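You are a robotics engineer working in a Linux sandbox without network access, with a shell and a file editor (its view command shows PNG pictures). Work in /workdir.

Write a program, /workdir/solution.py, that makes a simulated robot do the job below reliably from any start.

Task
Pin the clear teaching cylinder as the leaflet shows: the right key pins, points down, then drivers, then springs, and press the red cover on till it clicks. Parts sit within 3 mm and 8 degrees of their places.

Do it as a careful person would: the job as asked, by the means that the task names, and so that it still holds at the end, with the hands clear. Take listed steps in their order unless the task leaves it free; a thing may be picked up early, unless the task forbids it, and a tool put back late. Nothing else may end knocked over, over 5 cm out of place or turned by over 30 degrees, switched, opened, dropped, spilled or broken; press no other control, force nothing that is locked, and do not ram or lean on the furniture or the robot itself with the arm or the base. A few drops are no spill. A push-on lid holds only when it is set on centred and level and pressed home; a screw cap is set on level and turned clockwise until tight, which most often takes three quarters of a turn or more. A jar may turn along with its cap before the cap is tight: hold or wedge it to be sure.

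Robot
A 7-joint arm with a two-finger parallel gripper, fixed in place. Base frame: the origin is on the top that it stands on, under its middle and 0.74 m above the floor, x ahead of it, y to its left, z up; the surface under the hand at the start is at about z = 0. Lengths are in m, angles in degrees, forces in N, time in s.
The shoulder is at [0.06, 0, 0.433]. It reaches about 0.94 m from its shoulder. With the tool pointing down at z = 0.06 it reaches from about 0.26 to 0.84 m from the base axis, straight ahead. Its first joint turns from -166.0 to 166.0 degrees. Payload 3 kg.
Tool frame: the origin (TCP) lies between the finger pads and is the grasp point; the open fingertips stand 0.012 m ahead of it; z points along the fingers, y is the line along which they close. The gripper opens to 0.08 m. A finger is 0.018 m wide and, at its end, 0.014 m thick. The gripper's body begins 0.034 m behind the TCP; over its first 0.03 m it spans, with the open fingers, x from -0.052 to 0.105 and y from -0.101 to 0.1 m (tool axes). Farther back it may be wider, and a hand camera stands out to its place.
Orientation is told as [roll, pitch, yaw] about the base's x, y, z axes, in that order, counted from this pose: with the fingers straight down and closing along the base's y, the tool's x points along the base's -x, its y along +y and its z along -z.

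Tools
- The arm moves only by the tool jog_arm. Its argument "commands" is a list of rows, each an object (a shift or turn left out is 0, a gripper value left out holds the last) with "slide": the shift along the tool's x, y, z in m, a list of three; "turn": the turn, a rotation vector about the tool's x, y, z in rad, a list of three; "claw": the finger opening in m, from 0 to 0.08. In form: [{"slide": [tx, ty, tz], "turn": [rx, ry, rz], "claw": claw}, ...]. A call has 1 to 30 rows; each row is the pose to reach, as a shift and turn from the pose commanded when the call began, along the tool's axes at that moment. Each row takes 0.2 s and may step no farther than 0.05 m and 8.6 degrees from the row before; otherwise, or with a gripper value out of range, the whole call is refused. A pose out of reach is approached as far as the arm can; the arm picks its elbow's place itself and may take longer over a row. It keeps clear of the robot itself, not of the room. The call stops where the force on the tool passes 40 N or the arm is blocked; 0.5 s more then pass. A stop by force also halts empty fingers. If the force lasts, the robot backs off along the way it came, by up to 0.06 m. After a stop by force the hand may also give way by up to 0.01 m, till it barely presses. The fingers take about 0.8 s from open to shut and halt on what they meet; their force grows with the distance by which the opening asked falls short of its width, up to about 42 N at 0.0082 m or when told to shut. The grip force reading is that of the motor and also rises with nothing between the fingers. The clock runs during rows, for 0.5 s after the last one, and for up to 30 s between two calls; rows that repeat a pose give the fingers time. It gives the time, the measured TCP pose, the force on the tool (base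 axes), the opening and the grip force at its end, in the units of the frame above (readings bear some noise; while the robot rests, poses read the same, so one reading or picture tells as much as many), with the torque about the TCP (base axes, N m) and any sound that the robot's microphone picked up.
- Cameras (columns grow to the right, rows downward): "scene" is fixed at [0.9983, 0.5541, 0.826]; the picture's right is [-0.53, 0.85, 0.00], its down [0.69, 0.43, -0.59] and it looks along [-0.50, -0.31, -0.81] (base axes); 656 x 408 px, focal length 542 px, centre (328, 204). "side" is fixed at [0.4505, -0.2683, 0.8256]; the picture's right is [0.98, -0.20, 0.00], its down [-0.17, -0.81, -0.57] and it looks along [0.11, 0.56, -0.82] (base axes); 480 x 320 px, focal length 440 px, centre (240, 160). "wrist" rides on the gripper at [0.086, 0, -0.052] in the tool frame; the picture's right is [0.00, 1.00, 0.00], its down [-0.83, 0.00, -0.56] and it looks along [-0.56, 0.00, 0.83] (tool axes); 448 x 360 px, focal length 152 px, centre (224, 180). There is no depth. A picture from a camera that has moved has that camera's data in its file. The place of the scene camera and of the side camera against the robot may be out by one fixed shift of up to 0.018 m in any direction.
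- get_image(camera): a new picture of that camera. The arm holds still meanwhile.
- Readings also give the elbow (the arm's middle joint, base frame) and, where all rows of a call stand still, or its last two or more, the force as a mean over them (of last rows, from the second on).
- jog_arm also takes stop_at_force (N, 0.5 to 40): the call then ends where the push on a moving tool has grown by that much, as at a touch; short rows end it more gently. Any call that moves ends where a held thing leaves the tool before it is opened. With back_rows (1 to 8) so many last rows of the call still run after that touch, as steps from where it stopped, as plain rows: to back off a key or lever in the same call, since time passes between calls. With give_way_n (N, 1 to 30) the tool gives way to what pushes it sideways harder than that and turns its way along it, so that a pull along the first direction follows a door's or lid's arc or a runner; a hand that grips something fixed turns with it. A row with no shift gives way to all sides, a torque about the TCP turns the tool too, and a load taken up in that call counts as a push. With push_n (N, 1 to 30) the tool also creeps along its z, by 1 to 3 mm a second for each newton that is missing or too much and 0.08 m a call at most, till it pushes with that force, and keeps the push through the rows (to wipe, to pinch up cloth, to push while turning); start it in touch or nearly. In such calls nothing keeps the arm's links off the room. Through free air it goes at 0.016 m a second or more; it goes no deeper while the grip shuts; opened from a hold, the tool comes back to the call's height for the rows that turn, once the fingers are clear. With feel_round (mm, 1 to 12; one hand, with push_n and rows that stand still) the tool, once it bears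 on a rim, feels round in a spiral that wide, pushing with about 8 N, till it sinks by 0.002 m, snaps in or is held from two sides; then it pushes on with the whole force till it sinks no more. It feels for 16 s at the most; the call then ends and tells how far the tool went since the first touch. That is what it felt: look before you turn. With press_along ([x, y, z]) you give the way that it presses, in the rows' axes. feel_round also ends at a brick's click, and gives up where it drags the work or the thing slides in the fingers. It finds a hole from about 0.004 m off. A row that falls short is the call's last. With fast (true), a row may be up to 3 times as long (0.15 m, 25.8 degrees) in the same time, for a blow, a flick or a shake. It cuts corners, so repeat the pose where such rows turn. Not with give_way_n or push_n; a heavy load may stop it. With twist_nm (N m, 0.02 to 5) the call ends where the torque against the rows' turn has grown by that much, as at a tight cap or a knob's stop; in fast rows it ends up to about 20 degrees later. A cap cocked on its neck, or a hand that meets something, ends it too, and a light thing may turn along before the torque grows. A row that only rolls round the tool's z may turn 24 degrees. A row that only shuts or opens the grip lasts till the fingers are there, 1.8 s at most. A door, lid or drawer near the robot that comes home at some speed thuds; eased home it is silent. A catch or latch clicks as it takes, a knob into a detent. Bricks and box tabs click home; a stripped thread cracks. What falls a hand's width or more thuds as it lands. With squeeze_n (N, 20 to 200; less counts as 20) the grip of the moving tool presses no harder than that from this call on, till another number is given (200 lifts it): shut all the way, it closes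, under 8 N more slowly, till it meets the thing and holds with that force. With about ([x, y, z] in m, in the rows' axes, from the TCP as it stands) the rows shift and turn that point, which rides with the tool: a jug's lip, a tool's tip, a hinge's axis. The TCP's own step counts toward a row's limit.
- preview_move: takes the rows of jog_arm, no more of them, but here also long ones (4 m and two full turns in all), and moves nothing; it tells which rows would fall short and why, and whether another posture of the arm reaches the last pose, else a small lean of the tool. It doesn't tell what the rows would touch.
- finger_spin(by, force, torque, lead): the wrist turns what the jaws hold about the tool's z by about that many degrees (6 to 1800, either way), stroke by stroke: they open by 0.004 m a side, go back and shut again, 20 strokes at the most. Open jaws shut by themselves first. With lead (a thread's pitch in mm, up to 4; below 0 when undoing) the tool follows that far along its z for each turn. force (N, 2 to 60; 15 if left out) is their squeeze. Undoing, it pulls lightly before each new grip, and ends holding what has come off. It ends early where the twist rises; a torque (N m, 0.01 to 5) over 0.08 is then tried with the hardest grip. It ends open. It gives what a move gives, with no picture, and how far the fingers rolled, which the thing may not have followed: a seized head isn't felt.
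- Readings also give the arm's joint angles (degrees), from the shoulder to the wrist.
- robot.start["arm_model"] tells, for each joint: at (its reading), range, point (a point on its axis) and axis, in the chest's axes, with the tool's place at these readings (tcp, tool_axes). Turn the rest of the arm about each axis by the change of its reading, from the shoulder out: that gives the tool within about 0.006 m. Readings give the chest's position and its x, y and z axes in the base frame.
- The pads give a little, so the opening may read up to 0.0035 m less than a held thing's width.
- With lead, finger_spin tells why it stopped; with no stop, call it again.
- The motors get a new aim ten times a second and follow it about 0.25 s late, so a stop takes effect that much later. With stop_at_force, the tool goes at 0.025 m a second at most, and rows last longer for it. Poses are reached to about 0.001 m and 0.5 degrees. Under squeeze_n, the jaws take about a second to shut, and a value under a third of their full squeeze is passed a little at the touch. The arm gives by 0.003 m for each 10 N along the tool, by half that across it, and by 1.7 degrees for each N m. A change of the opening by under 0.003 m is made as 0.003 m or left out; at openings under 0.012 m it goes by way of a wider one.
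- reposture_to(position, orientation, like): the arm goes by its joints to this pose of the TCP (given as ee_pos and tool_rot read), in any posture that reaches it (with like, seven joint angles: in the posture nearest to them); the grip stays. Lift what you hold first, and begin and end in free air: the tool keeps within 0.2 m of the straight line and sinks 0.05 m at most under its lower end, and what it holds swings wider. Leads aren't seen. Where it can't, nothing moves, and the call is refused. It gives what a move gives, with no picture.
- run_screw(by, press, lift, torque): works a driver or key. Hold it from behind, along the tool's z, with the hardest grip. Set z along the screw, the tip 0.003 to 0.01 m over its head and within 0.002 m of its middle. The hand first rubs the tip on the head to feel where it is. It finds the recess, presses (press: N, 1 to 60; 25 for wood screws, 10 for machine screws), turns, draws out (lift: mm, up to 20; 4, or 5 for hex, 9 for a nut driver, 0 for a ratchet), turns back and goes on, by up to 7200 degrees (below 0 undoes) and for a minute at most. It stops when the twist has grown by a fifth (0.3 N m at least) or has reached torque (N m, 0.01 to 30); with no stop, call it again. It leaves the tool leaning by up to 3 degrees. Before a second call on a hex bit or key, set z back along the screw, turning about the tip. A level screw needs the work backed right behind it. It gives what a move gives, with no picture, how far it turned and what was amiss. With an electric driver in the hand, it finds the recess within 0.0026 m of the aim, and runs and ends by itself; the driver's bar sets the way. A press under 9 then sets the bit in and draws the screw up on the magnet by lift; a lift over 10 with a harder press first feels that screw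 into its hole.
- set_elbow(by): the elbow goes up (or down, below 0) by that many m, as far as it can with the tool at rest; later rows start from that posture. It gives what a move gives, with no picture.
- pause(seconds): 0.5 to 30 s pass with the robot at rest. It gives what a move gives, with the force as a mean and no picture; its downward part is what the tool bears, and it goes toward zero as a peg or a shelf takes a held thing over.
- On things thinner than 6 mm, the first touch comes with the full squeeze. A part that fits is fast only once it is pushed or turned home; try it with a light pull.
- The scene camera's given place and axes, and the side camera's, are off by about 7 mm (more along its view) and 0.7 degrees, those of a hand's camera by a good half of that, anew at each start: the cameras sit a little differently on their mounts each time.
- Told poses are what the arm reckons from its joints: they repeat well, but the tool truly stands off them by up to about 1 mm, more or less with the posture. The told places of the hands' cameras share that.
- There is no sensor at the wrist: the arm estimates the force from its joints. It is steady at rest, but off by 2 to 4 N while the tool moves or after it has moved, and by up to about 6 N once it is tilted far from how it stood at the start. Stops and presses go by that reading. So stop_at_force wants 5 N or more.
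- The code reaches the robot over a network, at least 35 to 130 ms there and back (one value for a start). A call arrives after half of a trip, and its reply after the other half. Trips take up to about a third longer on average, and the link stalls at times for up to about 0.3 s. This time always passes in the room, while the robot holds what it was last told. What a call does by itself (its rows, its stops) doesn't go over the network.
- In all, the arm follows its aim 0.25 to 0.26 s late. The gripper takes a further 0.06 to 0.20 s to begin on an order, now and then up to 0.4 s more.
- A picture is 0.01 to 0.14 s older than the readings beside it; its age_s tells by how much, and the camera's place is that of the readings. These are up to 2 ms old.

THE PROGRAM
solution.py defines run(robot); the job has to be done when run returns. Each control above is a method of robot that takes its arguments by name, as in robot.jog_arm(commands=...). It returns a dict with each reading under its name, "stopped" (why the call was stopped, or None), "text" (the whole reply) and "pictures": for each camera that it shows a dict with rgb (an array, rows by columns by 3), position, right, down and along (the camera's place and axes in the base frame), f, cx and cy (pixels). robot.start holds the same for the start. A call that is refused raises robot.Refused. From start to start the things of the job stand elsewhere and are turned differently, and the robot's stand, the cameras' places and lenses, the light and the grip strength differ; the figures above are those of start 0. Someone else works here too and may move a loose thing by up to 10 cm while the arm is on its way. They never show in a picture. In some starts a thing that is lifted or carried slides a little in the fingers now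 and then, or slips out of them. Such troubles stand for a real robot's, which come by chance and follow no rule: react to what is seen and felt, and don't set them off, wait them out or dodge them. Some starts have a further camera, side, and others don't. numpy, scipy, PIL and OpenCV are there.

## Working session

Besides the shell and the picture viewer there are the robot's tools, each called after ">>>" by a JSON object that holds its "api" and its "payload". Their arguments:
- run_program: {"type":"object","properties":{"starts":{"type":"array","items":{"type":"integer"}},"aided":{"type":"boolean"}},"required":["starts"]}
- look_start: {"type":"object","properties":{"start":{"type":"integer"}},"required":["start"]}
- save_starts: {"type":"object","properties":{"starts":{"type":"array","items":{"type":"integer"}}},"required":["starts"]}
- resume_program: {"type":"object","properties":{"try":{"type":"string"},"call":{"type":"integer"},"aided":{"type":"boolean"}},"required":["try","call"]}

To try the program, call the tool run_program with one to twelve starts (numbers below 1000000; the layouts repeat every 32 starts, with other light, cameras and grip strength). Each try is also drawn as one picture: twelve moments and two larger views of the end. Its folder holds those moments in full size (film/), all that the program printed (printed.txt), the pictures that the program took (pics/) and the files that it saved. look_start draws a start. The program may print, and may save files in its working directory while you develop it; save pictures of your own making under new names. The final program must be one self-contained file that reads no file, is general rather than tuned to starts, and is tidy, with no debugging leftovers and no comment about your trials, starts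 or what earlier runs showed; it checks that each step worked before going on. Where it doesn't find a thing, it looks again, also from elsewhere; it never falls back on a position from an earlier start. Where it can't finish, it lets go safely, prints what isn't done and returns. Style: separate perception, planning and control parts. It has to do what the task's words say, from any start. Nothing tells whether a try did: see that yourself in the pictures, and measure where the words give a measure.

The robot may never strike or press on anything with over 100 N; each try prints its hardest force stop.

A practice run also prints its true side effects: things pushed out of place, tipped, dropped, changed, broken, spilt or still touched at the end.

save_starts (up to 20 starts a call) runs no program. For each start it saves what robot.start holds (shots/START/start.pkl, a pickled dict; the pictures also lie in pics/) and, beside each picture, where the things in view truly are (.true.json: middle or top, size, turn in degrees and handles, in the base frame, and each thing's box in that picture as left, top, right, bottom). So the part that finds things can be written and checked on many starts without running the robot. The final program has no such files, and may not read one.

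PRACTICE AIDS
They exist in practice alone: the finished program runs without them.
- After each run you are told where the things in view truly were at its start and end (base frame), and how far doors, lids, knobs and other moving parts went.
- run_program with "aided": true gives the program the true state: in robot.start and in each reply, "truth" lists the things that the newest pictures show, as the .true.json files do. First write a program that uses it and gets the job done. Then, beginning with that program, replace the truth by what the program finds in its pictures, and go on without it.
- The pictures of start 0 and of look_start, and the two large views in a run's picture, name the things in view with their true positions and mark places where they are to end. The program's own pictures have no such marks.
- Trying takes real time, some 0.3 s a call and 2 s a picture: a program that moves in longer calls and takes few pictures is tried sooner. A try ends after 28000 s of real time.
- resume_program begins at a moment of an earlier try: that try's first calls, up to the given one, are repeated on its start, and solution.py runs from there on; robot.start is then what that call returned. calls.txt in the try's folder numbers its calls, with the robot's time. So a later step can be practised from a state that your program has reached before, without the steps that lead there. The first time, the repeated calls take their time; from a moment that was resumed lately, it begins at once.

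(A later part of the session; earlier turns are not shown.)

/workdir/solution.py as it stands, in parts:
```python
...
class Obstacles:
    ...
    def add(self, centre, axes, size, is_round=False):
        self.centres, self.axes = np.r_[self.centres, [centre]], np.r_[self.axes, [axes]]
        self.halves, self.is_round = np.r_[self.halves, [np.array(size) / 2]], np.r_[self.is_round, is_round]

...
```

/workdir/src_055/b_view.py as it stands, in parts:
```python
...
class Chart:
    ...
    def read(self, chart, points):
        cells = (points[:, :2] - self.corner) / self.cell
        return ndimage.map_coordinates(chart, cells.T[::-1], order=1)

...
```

View /workdir/v/a.png

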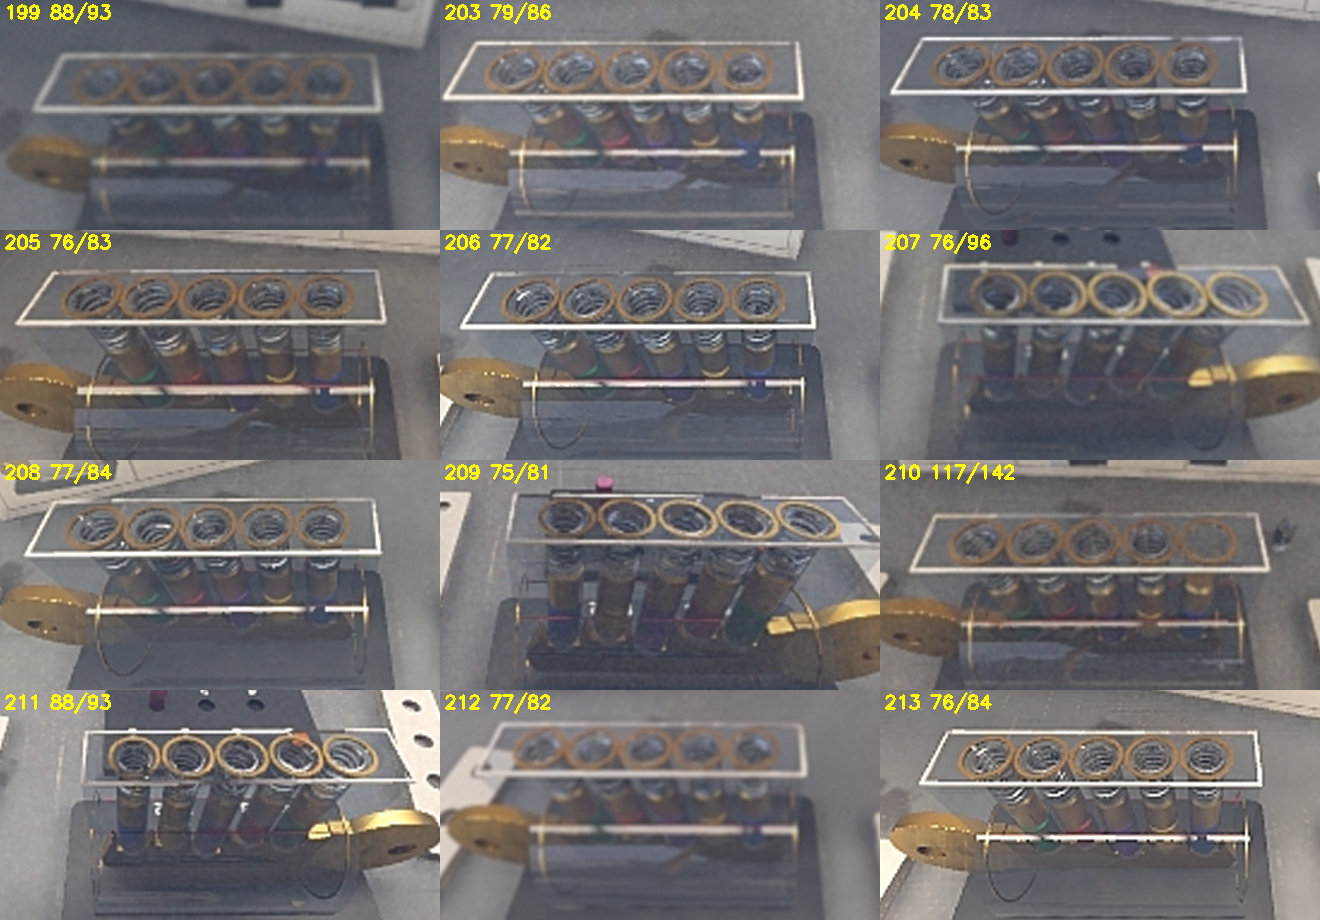

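```bash
cd /workdir; ./build.sh clean; wc -l solution.py; awk 'length>120{print FILENAME": "FNR}' solution.py; python3 -m pyflakes solution.py 2>&1 | head; python3 - <<'E'
import ast,re
s=open('/workdir/solution.py').read();t=ast.parse(s)
names=set()
for n in ast.walk(t):
    if isinstance(n,(ast.FunctionDef,ast.ClassDef)): names.add(n.name)
for n in t.body:
    if isinstance(n,ast.Assign):
        for x in ast.walk(n.targets[0]):
            if isinstance(x,ast.Name): names.add(x.id)
    if isinstance(n,(ast.Import,ast.ImportFrom)):
        for a in n.names: names.add(a.asname or a.name)
print([n for n in names if len(re.findall(r'\b'+n+r'\b',s))<2])
print(re.findall(r'.*(?:open\(|pickle|truth|print\(|start\d|trial|debug).*',s))
E
sed -n '130,275p' src/b_view.py; cat src/c_cyl.py src/d_fix.py src/e_cover.py
```

```text
2359 solution.py
python3.13: No module named pyflakes
['run']
['        print("Done: the key pins, drivers and springs are in, and the cover has clicked.")', '        print(f"Stopped: {reason}. Not done: {\', \'.join(left)}.")']
    def read(self, chart, points):
        cells = (points[:, :2] - self.corner) / self.cell
        return ndimage.map_coordinates(chart, cells.T[::-1], order=1)

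    def mean_over(self, chart, local, yaw):
        """At each cell, the chart's mean over a pattern of points turned by yaw."""
        cells = np.round((local @ turn("z", yaw).T)[:, :2] / self.cell).astype(int)
        reach = np.abs(cells).max()
        kernel = np.zeros((2 * reach + 1, 2 * reach + 1), np.float32)
        np.add.at(kernel, (cells[:, 1] + reach, cells[:, 0] + reach), 1.0 / len(cells))
        return cv2.filter2D(chart, -1, kernel, borderType=cv2.BORDER_CONSTANT)

    def best_places(self, score_at, yaws, count, apart):
        """The best (score, place) pairs, no two of them nearer than `apart`."""
        best = np.full(self.x.shape, -np.inf, np.float32)
        best_yaw = np.zeros_like(best)
        for yaw in yaws:
            score = score_at(yaw)
            best_yaw[score > best] = yaw
            best = np.maximum(best, score)
        places = []
        for _ in range(count):
            i = np.unravel_index(best.argmax(), best.shape)
            places.append((float(best[i]), Flat(self.x[i], self.y[i], float(best_yaw[i]))))
            best[np.hypot(self.x - self.x[i], self.y - self.y[i]) < apart] = -np.inf
        return places


def rectangle_rim(size, spacing, corner=0.002):
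    """Points along a rectangle's sides, and the outward normals there."""
    points, normals = [], []
    for axis, sign in itertools.product((0, 1), (-1, 1)):
        reach = size[1 - axis] / 2 - corner
        for along in np.linspace(-reach, reach, max(3, int(2 * reach / spacing))):
            point, normal = np.zeros(3), np.zeros(3)
            point[axis], point[1 - axis], normal[axis] = sign * size[axis] / 2, along, sign
            points.append(point)
            normals.append(normal)
    return np.array(points), np.array(normals)


def ridge_offsets(profiles, step, width, reach):
    """Offset and strength of the brightest line that crosses each profile."""
    sigma = width / step
    return peak_offsets(-ndimage.gaussian_filter1d(profiles, sigma, axis=1, order=2) * sigma ** 2,
                        step, reach)


def peak_offsets(response, step, reach):
    """Offset from the middle and height of each row's peak; no height if it has none."""
    middle, span = response.shape[1] // 2, int(round(reach / step))
    index = response[:, middle - span:middle + span + 1].argmax(1) + middle - span
    before, peak, after = (response[np.arange(len(index)), index + k] for k in (-1, 0, 1))
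    fine = np.clip(0.5 * (before - after) / np.minimum(before - 2 * peak + after, -1e-6), -1, 1)
    return (index - middle + fine) * step, np.where((peak >= before) & (peak >= after), peak, 0.0)


@dataclass
class Marks:
    """Pixels at which the lines of a model were found, with the lines' normals."""
    local: np.ndarray
    pixels: np.ndarray
    normals: np.ndarray

    @staticmethod
    def found(view, local, points, normals, tangents, offsets, good):
        along = view.project(points + 1e-4 * tangents) - view.project(points)
        across = unit(np.stack([along[:, 1], -along[:, 0]], 1) + 1e-12)
        pixels = view.project(points + offsets[:, None] * normals)
        return Marks(local[good], pixels[good], across[good])

    def misses(self, view, points):
        return ((view.project(points) - self.pixels) * self.normals).sum(1)


def robust_fit(residuals, start, scale=0.3):
    return least_squares(residuals, start, loss="cauchy", f_scale=scale, x_scale=1e-3, max_nfev=60).x


def outline(view, solid, corners, spacing):
    """Points of a convex thing (its own frame) on its outline in a view, and the normals there."""
    pixels = view.project(solid.at(corners))
    hull = cv2.convexHull(pixels.astype(np.float32), returnPoints=False)[:, 0]
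    sides = pixels[np.roll(hull, -1)] - pixels[hull]
    ends = np.r_[0, np.cumsum(np.linalg.norm(sides, axis=1))]
    along = np.interp(np.linspace(0, ends[-1], int(np.clip(ends[-1] / spacing, 24, 300)), endpoint=False),
                      ends, np.arange(len(ends)))
    side, share = along.astype(int), (along % 1)[:, None]
    return (corners[hull[side]] * (1 - share) + corners[np.roll(hull, -1)[side]] * share,
            unit(sides[side, ::-1] * [1, -1] + 1e-12))


def mark_outline(view, image, solid, corners, reach):
    """Find where an image falls off across a thing's outline; also how many points were in sight."""
    step = 0.25
    local, normals = outline(view, solid, corners, 2.0)
    pixels = view.project(solid.at(local))
    lines = pixels[:, None] + np.arange(-reach - 2, reach + 2.1, step)[None, :, None] * normals[:, None]
    falls = -ndimage.gaussian_filter1d(read_pixels(image, lines), 0.7 / step, axis=1, order=1) / step
    offsets, strength = peak_offsets(falls, step, reach)
    seen = (read_pixels(view.free, lines) > 0.99).all(1)
    good = seen & (strength > 4.0)
    return Marks(local[good], (pixels + offsets[:, None] * normals)[good], normals[good]), seen.sum()


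def fit_outline(views, stages, guess, corners, leeway):
    """A convex thing near a guess, and by how many pixels each point of its outline is missed.

    The guess may be off by about `leeway` along and about its axes.  Each stage gives the
    views' images, how far from the outline to search in them, and the size of a fair miss.
    """
    def misses(x):
        solid = guess.changed(x * leeway)
        return np.concatenate([m.misses(view, solid.at(m.local)) for view, (m, _) in zip(views, found)])

    x = np.zeros(6)
    for images, reach, scale in stages:
        found = [mark_outline(view, image, guess.changed(x * leeway), corners, reach)
                 for view, image in zip(views, images)]
        if sum(len(marks.local) for marks, _ in found) < 20:
            return guess, np.array([np.inf])
        for _ in range(3):
            weights = 1 / np.hypot(1, misses(x) / scale)
            x = least_squares(lambda x: np.r_[weights * misses(x), x], x).x
    unmarked = sum(seen - len(marks.local) for marks, seen in found)
    return guess.changed(x * leeway), np.r_[np.abs(misses(x)), [np.inf] * unmarked]


def hand_view(picture, pose, gap, mount):
    """A view from the hand camera, placed by the tool's pose, with the palm and the fingers masked."""
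    def seated(origin, axes):
        return dict(picture, position=origin, right=axes[:, 0], down=axes[:, 1], along=axes[:, 2])

    bare = View(seated(CAMERA_PLACE, CAMERA_AXES), mount)
    hidden = np.zeros(bare.free.shape, np.uint8)
    hidden[int(bare.project([0.022, 0.0, -0.032])[1]):] = 1
    for side in (-1, 1):
        for part in (FINGER[:, 2] > -0.0091, FINGER[:, 2] < -0.0089):
            corners = bare.project((FINGER[part] + [0, gap / 2, 0]) * [1, side, 1])
            cv2.fillConvexPoly(hidden, cv2.convexHull(np.round(corners).astype(np.int32)), 1)
    margin = 5 if mount.any() else 15
    return View(seated(pose.at(CAMERA_PLACE), pose.axes @ CAMERA_AXES), mount,
                cv2.dilate(hidden, np.ones((margin, margin), np.uint8)) > 0)


# ---- The cylinder -----------------------------------------------------------

def top_pattern():
    """Points and normals of the white outline and the brass rings, and which are brass."""
    points, normals = rectangle_rim(OUTLINE, 0.0025)
    angles = np.radians(np.r_[np.linspace(28, 152, 12), np.linspace(208, 332, 12)])
    radial = np.array([heading(a) for a in angles])
    rings = np.concatenate([chamber(k, 0.0) + RING_RADIUS * radial for k in range(5)])
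    is_ring = np.arange(len(points) + len(rings)) >= len(points)
    return np.r_[points, rings] + TOP_Z * UP, np.r_[normals, np.tile(radial, (5, 1))], is_ring


TOP_POINTS, TOP_NORMALS, IS_RING = top_pattern()


def search_cylinder(view, centre, half, count=1):
    """Likely places of the cylinder in a patch, each with a score of about 0 to 1."""
    chart = Chart(centre, half, 0.0015)
    lines = []
    for image, full in ((view.white, 20.0), (view.brass, 8.0)):
        laid = chart.lay_out(view, image, TOP_Z)
        ridges = np.clip((blur(laid, 0.6) - blur(laid, 2.0)) / full, -1, 1)
        lines.append(ridges * (chart.lay_out(view, view.free, TOP_Z) > 0.99))
    rings = TOP_POINTS[IS_RING]
    sides = [TOP_POINTS[~IS_RING & (sign * TOP_POINTS[:, 1] > 0)] for sign in (-1, 1)]

    def score_at(yaw):
        terms = [chart.mean_over(lines[0], side, yaw) for side in sides]
        terms.append(chart.mean_over(lines[1], rings, yaw))
        return np.cbrt(np.prod(np.maximum(terms, 0), 0))

    places = chart.best_places(score_at, np.radians(np.arange(0, 180, 2.0)), count, 0.06)
    return [(score, bow_first(view, place)) for score, place in places]


def bow_first(view, place):
    """Of the two ways round, the one that has the key's bow where it is seen."""
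    angles = np.linspace(0, np.pi, 15)
    arc = np.stack([np.cos(angles), 0 * angles, np.sin(angles)], 1)
    bow = np.concatenate([BOW_CENTRE + share * BOW_RADIUS * arc for share in (0.5, 0.7, 0.9)])
    brass = view.brass - np.median(view.brass)
    return max((place, place.reversed()), key=lambda p: np.median(view.sample(brass, p.at(bow))))


def mark_top(view, points, normals, reach):
    """Find the outline and the rings near the given points of the cylinder's top."""
    step = 0.00025
    across = np.arange(-reach - 0.003, reach + 0.003 + step / 2, step)
    lines = points[:, None] + across[None, :, None] * normals[:, None]
    profiles = np.where(IS_RING[:, None], view.sample(view.brass, lines), view.sample(view.white, lines))
    offsets, strength = ridge_offsets(profiles, step, 0.0008, reach)
    seen = view.sees(lines).all(1)
    good = seen & (strength > np.where(IS_RING, 3.0, 6.0))
    return Marks.found(view, TOP_POINTS, points, normals, np.cross(normals, UP), offsets, good), seen


def fit_cylinder(view, guess, reach=0.012, free_height=False):
    """The cylinder's place near a guess, with the marks that show it; None if it isn't there."""
    lines = [np.clip((image - blur(image, 2.5)) / full, -1, 1)
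             for image, full in ((view.white, 20.0), (view.brass, 10.0))]
    steps = np.arange(-reach, reach + 1e-6, 0.001)
    lifts = np.arange(-0.012, 0.0121, 0.002) if free_height else [0.0]
    shifts = np.array(list(itertools.product(steps, steps, [0.0])))
    best = -np.inf, None
    for lift, swing in itertools.product(lifts, np.radians([-4, -2, 0, 2, 4])):
        points = replace(guess, yaw=guess.yaw + swing).at(TOP_POINTS[::3] + lift * UP) + shifts[:, None]
        ring = IS_RING[::3]
        score = view.sample(lines[0], points[:, ~ring]).sum(1) + view.sample(lines[1], points[:, ring]).sum(1)
        if score.max() > best[0]:
            dx, dy, _ = shifts[score.argmax()]
            best = score.max(), np.array([guess.x + dx, guess.y + dy, guess.yaw + swing, lift])

    def misses(x):
        lift_penalty = 0.0 if free_height else x[3] / 0.002
        return np.r_[marks.misses(view, Flat(*x[:3]).at(marks.local + x[3] * UP)), lift_penalty]

    x = best[1]
    for search in (0.002, 0.001):
        place = Flat(*x[:3])
        marks, seen = mark_top(view, place.at(TOP_POINTS + x[3] * UP), TOP_NORMALS @ place.axes.T, search)
        if len(marks.local) < 50:
            return None
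        x = robust_fit(misses, x)
    if (np.abs(misses(x)) < 0.5).sum() < max(45, 0.45 * seen.sum()):
        return None
    return Flat(*x[:3]), marks


def calibrate_mount(views, all_marks, guess):
    """The hand camera's true seat on its mount, and the cylinder's place, from several views."""
    def misses(x):
        terms = []
        for view, marks in zip(views, all_marks):
            view.set_mount(x[3:])
            terms.append(marks.misses(view, Flat(*x[:3]).at(marks.local)))
        return np.concatenate(terms)

    x = np.r_[guess.x, guess.y, guess.yaw, np.zeros(6)]
    for scale in (10.0, 2.0, 0.5, 0.3, 0.3):
        weights = 1 / np.hypot(1, misses(x) / scale)
        x = least_squares(lambda x: np.r_[weights * misses(x), x[3:] / 0.005], x, x_scale=1e-3).x
    return x[3:], Flat(*x[:3]), float(np.median(np.abs(misses(x))))


def calibrate(shots, guess):
    """The mount and the cylinder's place from pictures of the hand camera; None if they don't agree."""
    mount = np.zeros(6)
    for first in (True, False, False):
        views = [hand_view(*shot, mount) for shot in (shots[:4] if first else shots)]
        fits = [fit_cylinder(view, guess, 0.016 if first else 0.004, first) for view in views]
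        seen = [(view, fit[1]) for view, fit in zip(views, fits) if fit]
        if len(seen) < (2 if first else 3):
            return None
        mount, guess, miss = calibrate_mount(*zip(*seen), guess)
    return (mount, guess) if miss < 0.35 else None


# ---- The leaflet, the tray and the strips -------------------------------------

def on_leaflet(flat_points):
    """From (across, up from the middle) on the sheet to the leaflet's frame."""
    rise = flat_points[:, 1] + LEAFLET_SIZE[1] / 2
    return np.stack([flat_points[:, 0], rise * np.sin(LEAFLET_LEAN), rise * np.cos(LEAFLET_LEAN)], 1)


def find_leaflet(views, centre):
    """The place of the leaflet's lower edge: a pale sheet that faces the work."""
    rim, normals = rectangle_rim(LEAFLET_SIZE, 0.02, 0.02)
    papers = [cv2.morphologyEx(v.rgb[..., :2].mean(2), cv2.MORPH_CLOSE, np.ones((3, 3))) for v in views]

    def scores(places, band):
        cos, sin = np.cos(places[:, 2:]), np.sin(places[:, 2:])
        ends = []
        for local in (on_leaflet(rim - band * normals), on_leaflet(rim + band * normals)):
            ends.append(np.stack([places[:, :1] + cos * local[:, 0] - sin * local[:, 1],
                                  places[:, 1:2] + sin * local[:, 0] + cos * local[:, 1],
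                                  local[:, 2] + 0 * cos], -1))
        total = 0.0
        for view, paper in zip(views, papers):
            inside, outside = (view.sample(paper, end) for end in ends)
            contrast = np.clip((inside - outside) / (inside + 1) / 0.2, -1, 1)
            total = total + (contrast * view.sees(ends[0]) * view.sees(ends[1])).mean(1)
        return total

    steps = np.arange(-0.42, 0.421, 0.02)
    places = grid(steps, steps, np.radians(np.arange(0, 360, 6.0)))
    away = np.sum(places[:, :2] * np.c_[-np.sin(places[:, 2]), np.cos(places[:, 2])], 1)
    places = places[(away > 0.07) & (np.hypot(places[:, 0], places[:, 1]) < 0.42)] + [*centre[:2], 0]
    for band, keep in ((0.02, 12), (0.01, 4), (0.005, 1)):
        score = np.concatenate([scores(chunk, band) for chunk in np.array_split(places, len(places) // 5000 + 1)])
        best = places[np.argsort(-score)[:keep]]
        near = np.linspace(-band, band, 7)
        places = (best[:, None] + grid(near, near, near * 4)).reshape(-1, 3)
    return Flat(*best[0])


def leaflet_corners(place, margin=0.0):
    """The sheet's corners, with a margin on all sides but the lower."""
    signs = np.array([(-1, -1), (1, -1), (1, 1), (-1, 1)])
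    return place.at(on_leaflet(signs * (LEAFLET_SIZE / 2 + margin) + [0, margin]))


def mosaic(views, chart, z):
    """The views' weighted median on a level plane, in which all that stands on it fades."""
    points = chart.points(z)
    colours = np.array([view.sample(view.rgb, points) for view in views])
    weights = np.array([view.sees(points) * unit(points - view.origin)[..., 2] ** 4 for view in views])
    order = np.argsort(colours.mean(3), 0)
    shares = np.cumsum(np.take_along_axis(weights, order, 0), 0)
    middle = np.take_along_axis(order, (shares < shares[-1] / 2).sum(0)[None], 0)
    seen = shares[-1] > 1e-3
    return np.take_along_axis(colours, middle[..., None], 0)[0] * seen[..., None], seen


def find_boards(chart, contrast, size, count):
    """(score, place) of the rectangles in which a chart is higher than on each of their sides."""
    rim, normals = rectangle_rim(size, 0.004, 0.006)
    sides = [(normals == normal).all(1) for normal in np.unique(normals, axis=0)]
    smooth = blur(contrast, 0.7)

    def score_at(yaw):
        steps = [chart.mean_over(smooth, (rim - 0.004 * normals)[side], yaw)
                 - chart.mean_over(smooth, (rim + 0.004 * normals)[side], yaw) for side in sides]
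        return np.prod(np.maximum(steps, 0), 0) ** 0.25

    def blurriness(x):
        inside, outside = (chart.read(smooth, Flat(x[0], x[1], 10 * x[2]).at(rim + band * normals))
                           for band in (-0.002, 0.002))
        return -np.mean(inside - outside)

    boards = []
    for score, place in chart.best_places(score_at, np.radians(np.arange(0, 180, 3.0)), count, 0.07):
        start = np.array([place.x, place.y, place.yaw / 10])
        x = minimize(blurriness, start, method="Nelder-Mead",
                     options={"initial_simplex": start + 0.002 * np.eye(4, 3), "xatol": 1e-4}).x
        boards.append((score, Flat(x[0], x[1], 10 * x[2])))
    return boards


def find_holders(views, bench):
    """The places of the dark tray and of the pale strips.  Known places give way only to plain sight."""
    def updated(known, found):
        places = [place for score, place in found if score > (0.45 if known else 0.3)]
        return places if len(places) >= len(known) else known

    cylinder = bench.cylinder
    chart = Chart([cylinder.x, cylinder.y], 0.42, 0.003)
    rgb, seen = mosaic(views, chart, BOARD_Z)
    grey = rgb.mean(2) + 5
    tone = np.log(grey / np.median(grey[seen])) * seen
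    off_plate = (np.abs(cylinder.local(chart.points(0))[..., :2] - [PLATE_X, 0]) > PLATE_SIZE / 2).any(2)
    trays = find_boards(chart, np.clip(-tone / 0.3, -0.3, 1) * off_plate, TRAY_SIZE, 1)
    strips = find_boards(chart, np.clip(tone / 0.4, -1, 1), STRIP_SIZE, 2)
    return updated(bench.trays, trays), updated(bench.strips, strips)


# ---- The cover ----------------------------------------------------------------

# By about how much the cover may be off a guess: along its axes, then about them.
ANYHOW = np.array([0.010, 0.010, 0.005, 0.15, 0.05, 0.10])


def leeway_against(cover, normal, slide, spin):
    """The same for a cover that bears on a flat face, on which it may only slide and spin."""
    bearing = np.abs(normal @ cover.axes).round()
    return np.r_[slide * (1 - 0.9 * bearing), spin * (0.1 + 0.9 * bearing)]


def redness(rgb, full):
    """From 0 for the picture's usual colour to 1 where red stands out by the share `full`."""
    share = (rgb[..., 0] - rgb[..., 1]) / (rgb[..., 0] + rgb[..., 1] + 10)
    return np.clip((share - np.median(share[rgb[..., 0] > 0])) / full, 0, 1)


def search_cover(views, centre, half, floor=0.0):
    """Roughly, the cover in a patch, lying flat or on its side at about a height; None if it isn't there."""
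    chart, found = Chart(centre, half, 0.003), []
    for roll, size in ((0.0, COVER_SIZE), (-np.pi / 2, COVER_SIZE[[0, 2, 1]])):
        red = redness(mosaic(views, chart, floor + size[2])[0], 0.25)
        score, place = find_boards(chart, red, size[:2], 1)[0]
        found.append((score, rolled(Solid(place.at((floor + size[2] / 2) * UP), place.axes), roll)))
    score, cover = max(found, key=lambda pair: pair[0])
    return cover if score > 0.3 else None


def fit_cover(views, guess, leeway):
    """The cover near a guess; None if it isn't there."""
    coarse = [100 * redness(view.rgb, 0.14) for view in views]
    fine = [view.rgb[..., 0] - view.rgb[..., 1:].mean(2) for view in views]
    stages = (coarse, 14, 4.0), (coarse, 6, 1.5), (fine, 2, 0.6), (fine, 1.5, 0.3)
    cover, misses = fit_outline(views, stages, guess, COVER_CORNERS, leeway)
    return cover if (misses < 0.8).mean() > 0.7 else None


def fit_on_table(views, guess):
    """The cover on the bare table: as guessed, or else rolled on to its next side."""
    covers = (fit_cover(views, cover, leeway_against(cover, UP, 0.010, 0.10))
              for cover in (guess, settled(rolled(guess, np.pi / 2))))
    return next(filter(None, covers), None)


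def locate_cover(views, bench, centre, half):
    """The cover in a patch, on the table or on a board; None if it isn't there."""
    cover = search_cover(views, centre, half)
    if cover is None:
        return None
    footprint = cover.flat.at(grid(np.linspace(-0.06, 0.06, 5), [-0.016, 0.016], [0]))
    if any(place.covers(point, size) for point in footprint for place, size in bench.boards):
        cover = search_cover(views, cover.centre, 0.1, BOARD_Z) or cover
    return fit_on_table(nearest_views(views, cover.centre, 3), cover) or cover


def fit_in_hand(view, guess, pose):
    """The held cover, as it may have slid or tipped in the fingers."""
    return (fit_cover([view], guess, leeway_against(guess, pose.axes[:, 1], 0.003, 0.04))
            or fit_cover([view], guess, ANYHOW))


def hollowness(view, cover, side):
    """How much one of the cover's broad faces darkens or brightens just inside its rim."""
    rim, normals = rectangle_rim(COVER_SIZE, 0.003, 0.008)
    face = side * COVER_SIZE[2] / 2 * UP
    wall, inside = (cover.at(face + rim - share * COVER_WALL * normals) for share in (0.6, 1.5))
    steps = np.log((view.sample(view.rgb, wall)[:, 0] + 5) / (view.sample(view.rgb, inside)[:, 0] + 5))
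    return np.median(np.r_[np.abs(steps[view.sees(wall) & view.sees(inside)]), 0.0])


def refit_cover(view, guess):
    """The cover where it has been put down or has fallen, with its closed face told from its hollow."""
    is_on_table = guess.centre[2] < extent(guess, UP) / 2 + 0.002
    cover = (is_on_table and fit_on_table([view], guess)) or fit_cover([view], guess, ANYHOW)
    if cover is None or stands_on_end(cover):
        return cover
    facing = unit(view.origin - cover.centre) @ cover.axes[:, 2]
    if abs(facing) > 0.4 and (hollowness(view, cover, np.sign(facing)) > 0.12) == (facing > 0):
        return rolled(cover, np.pi)
    return cover
```

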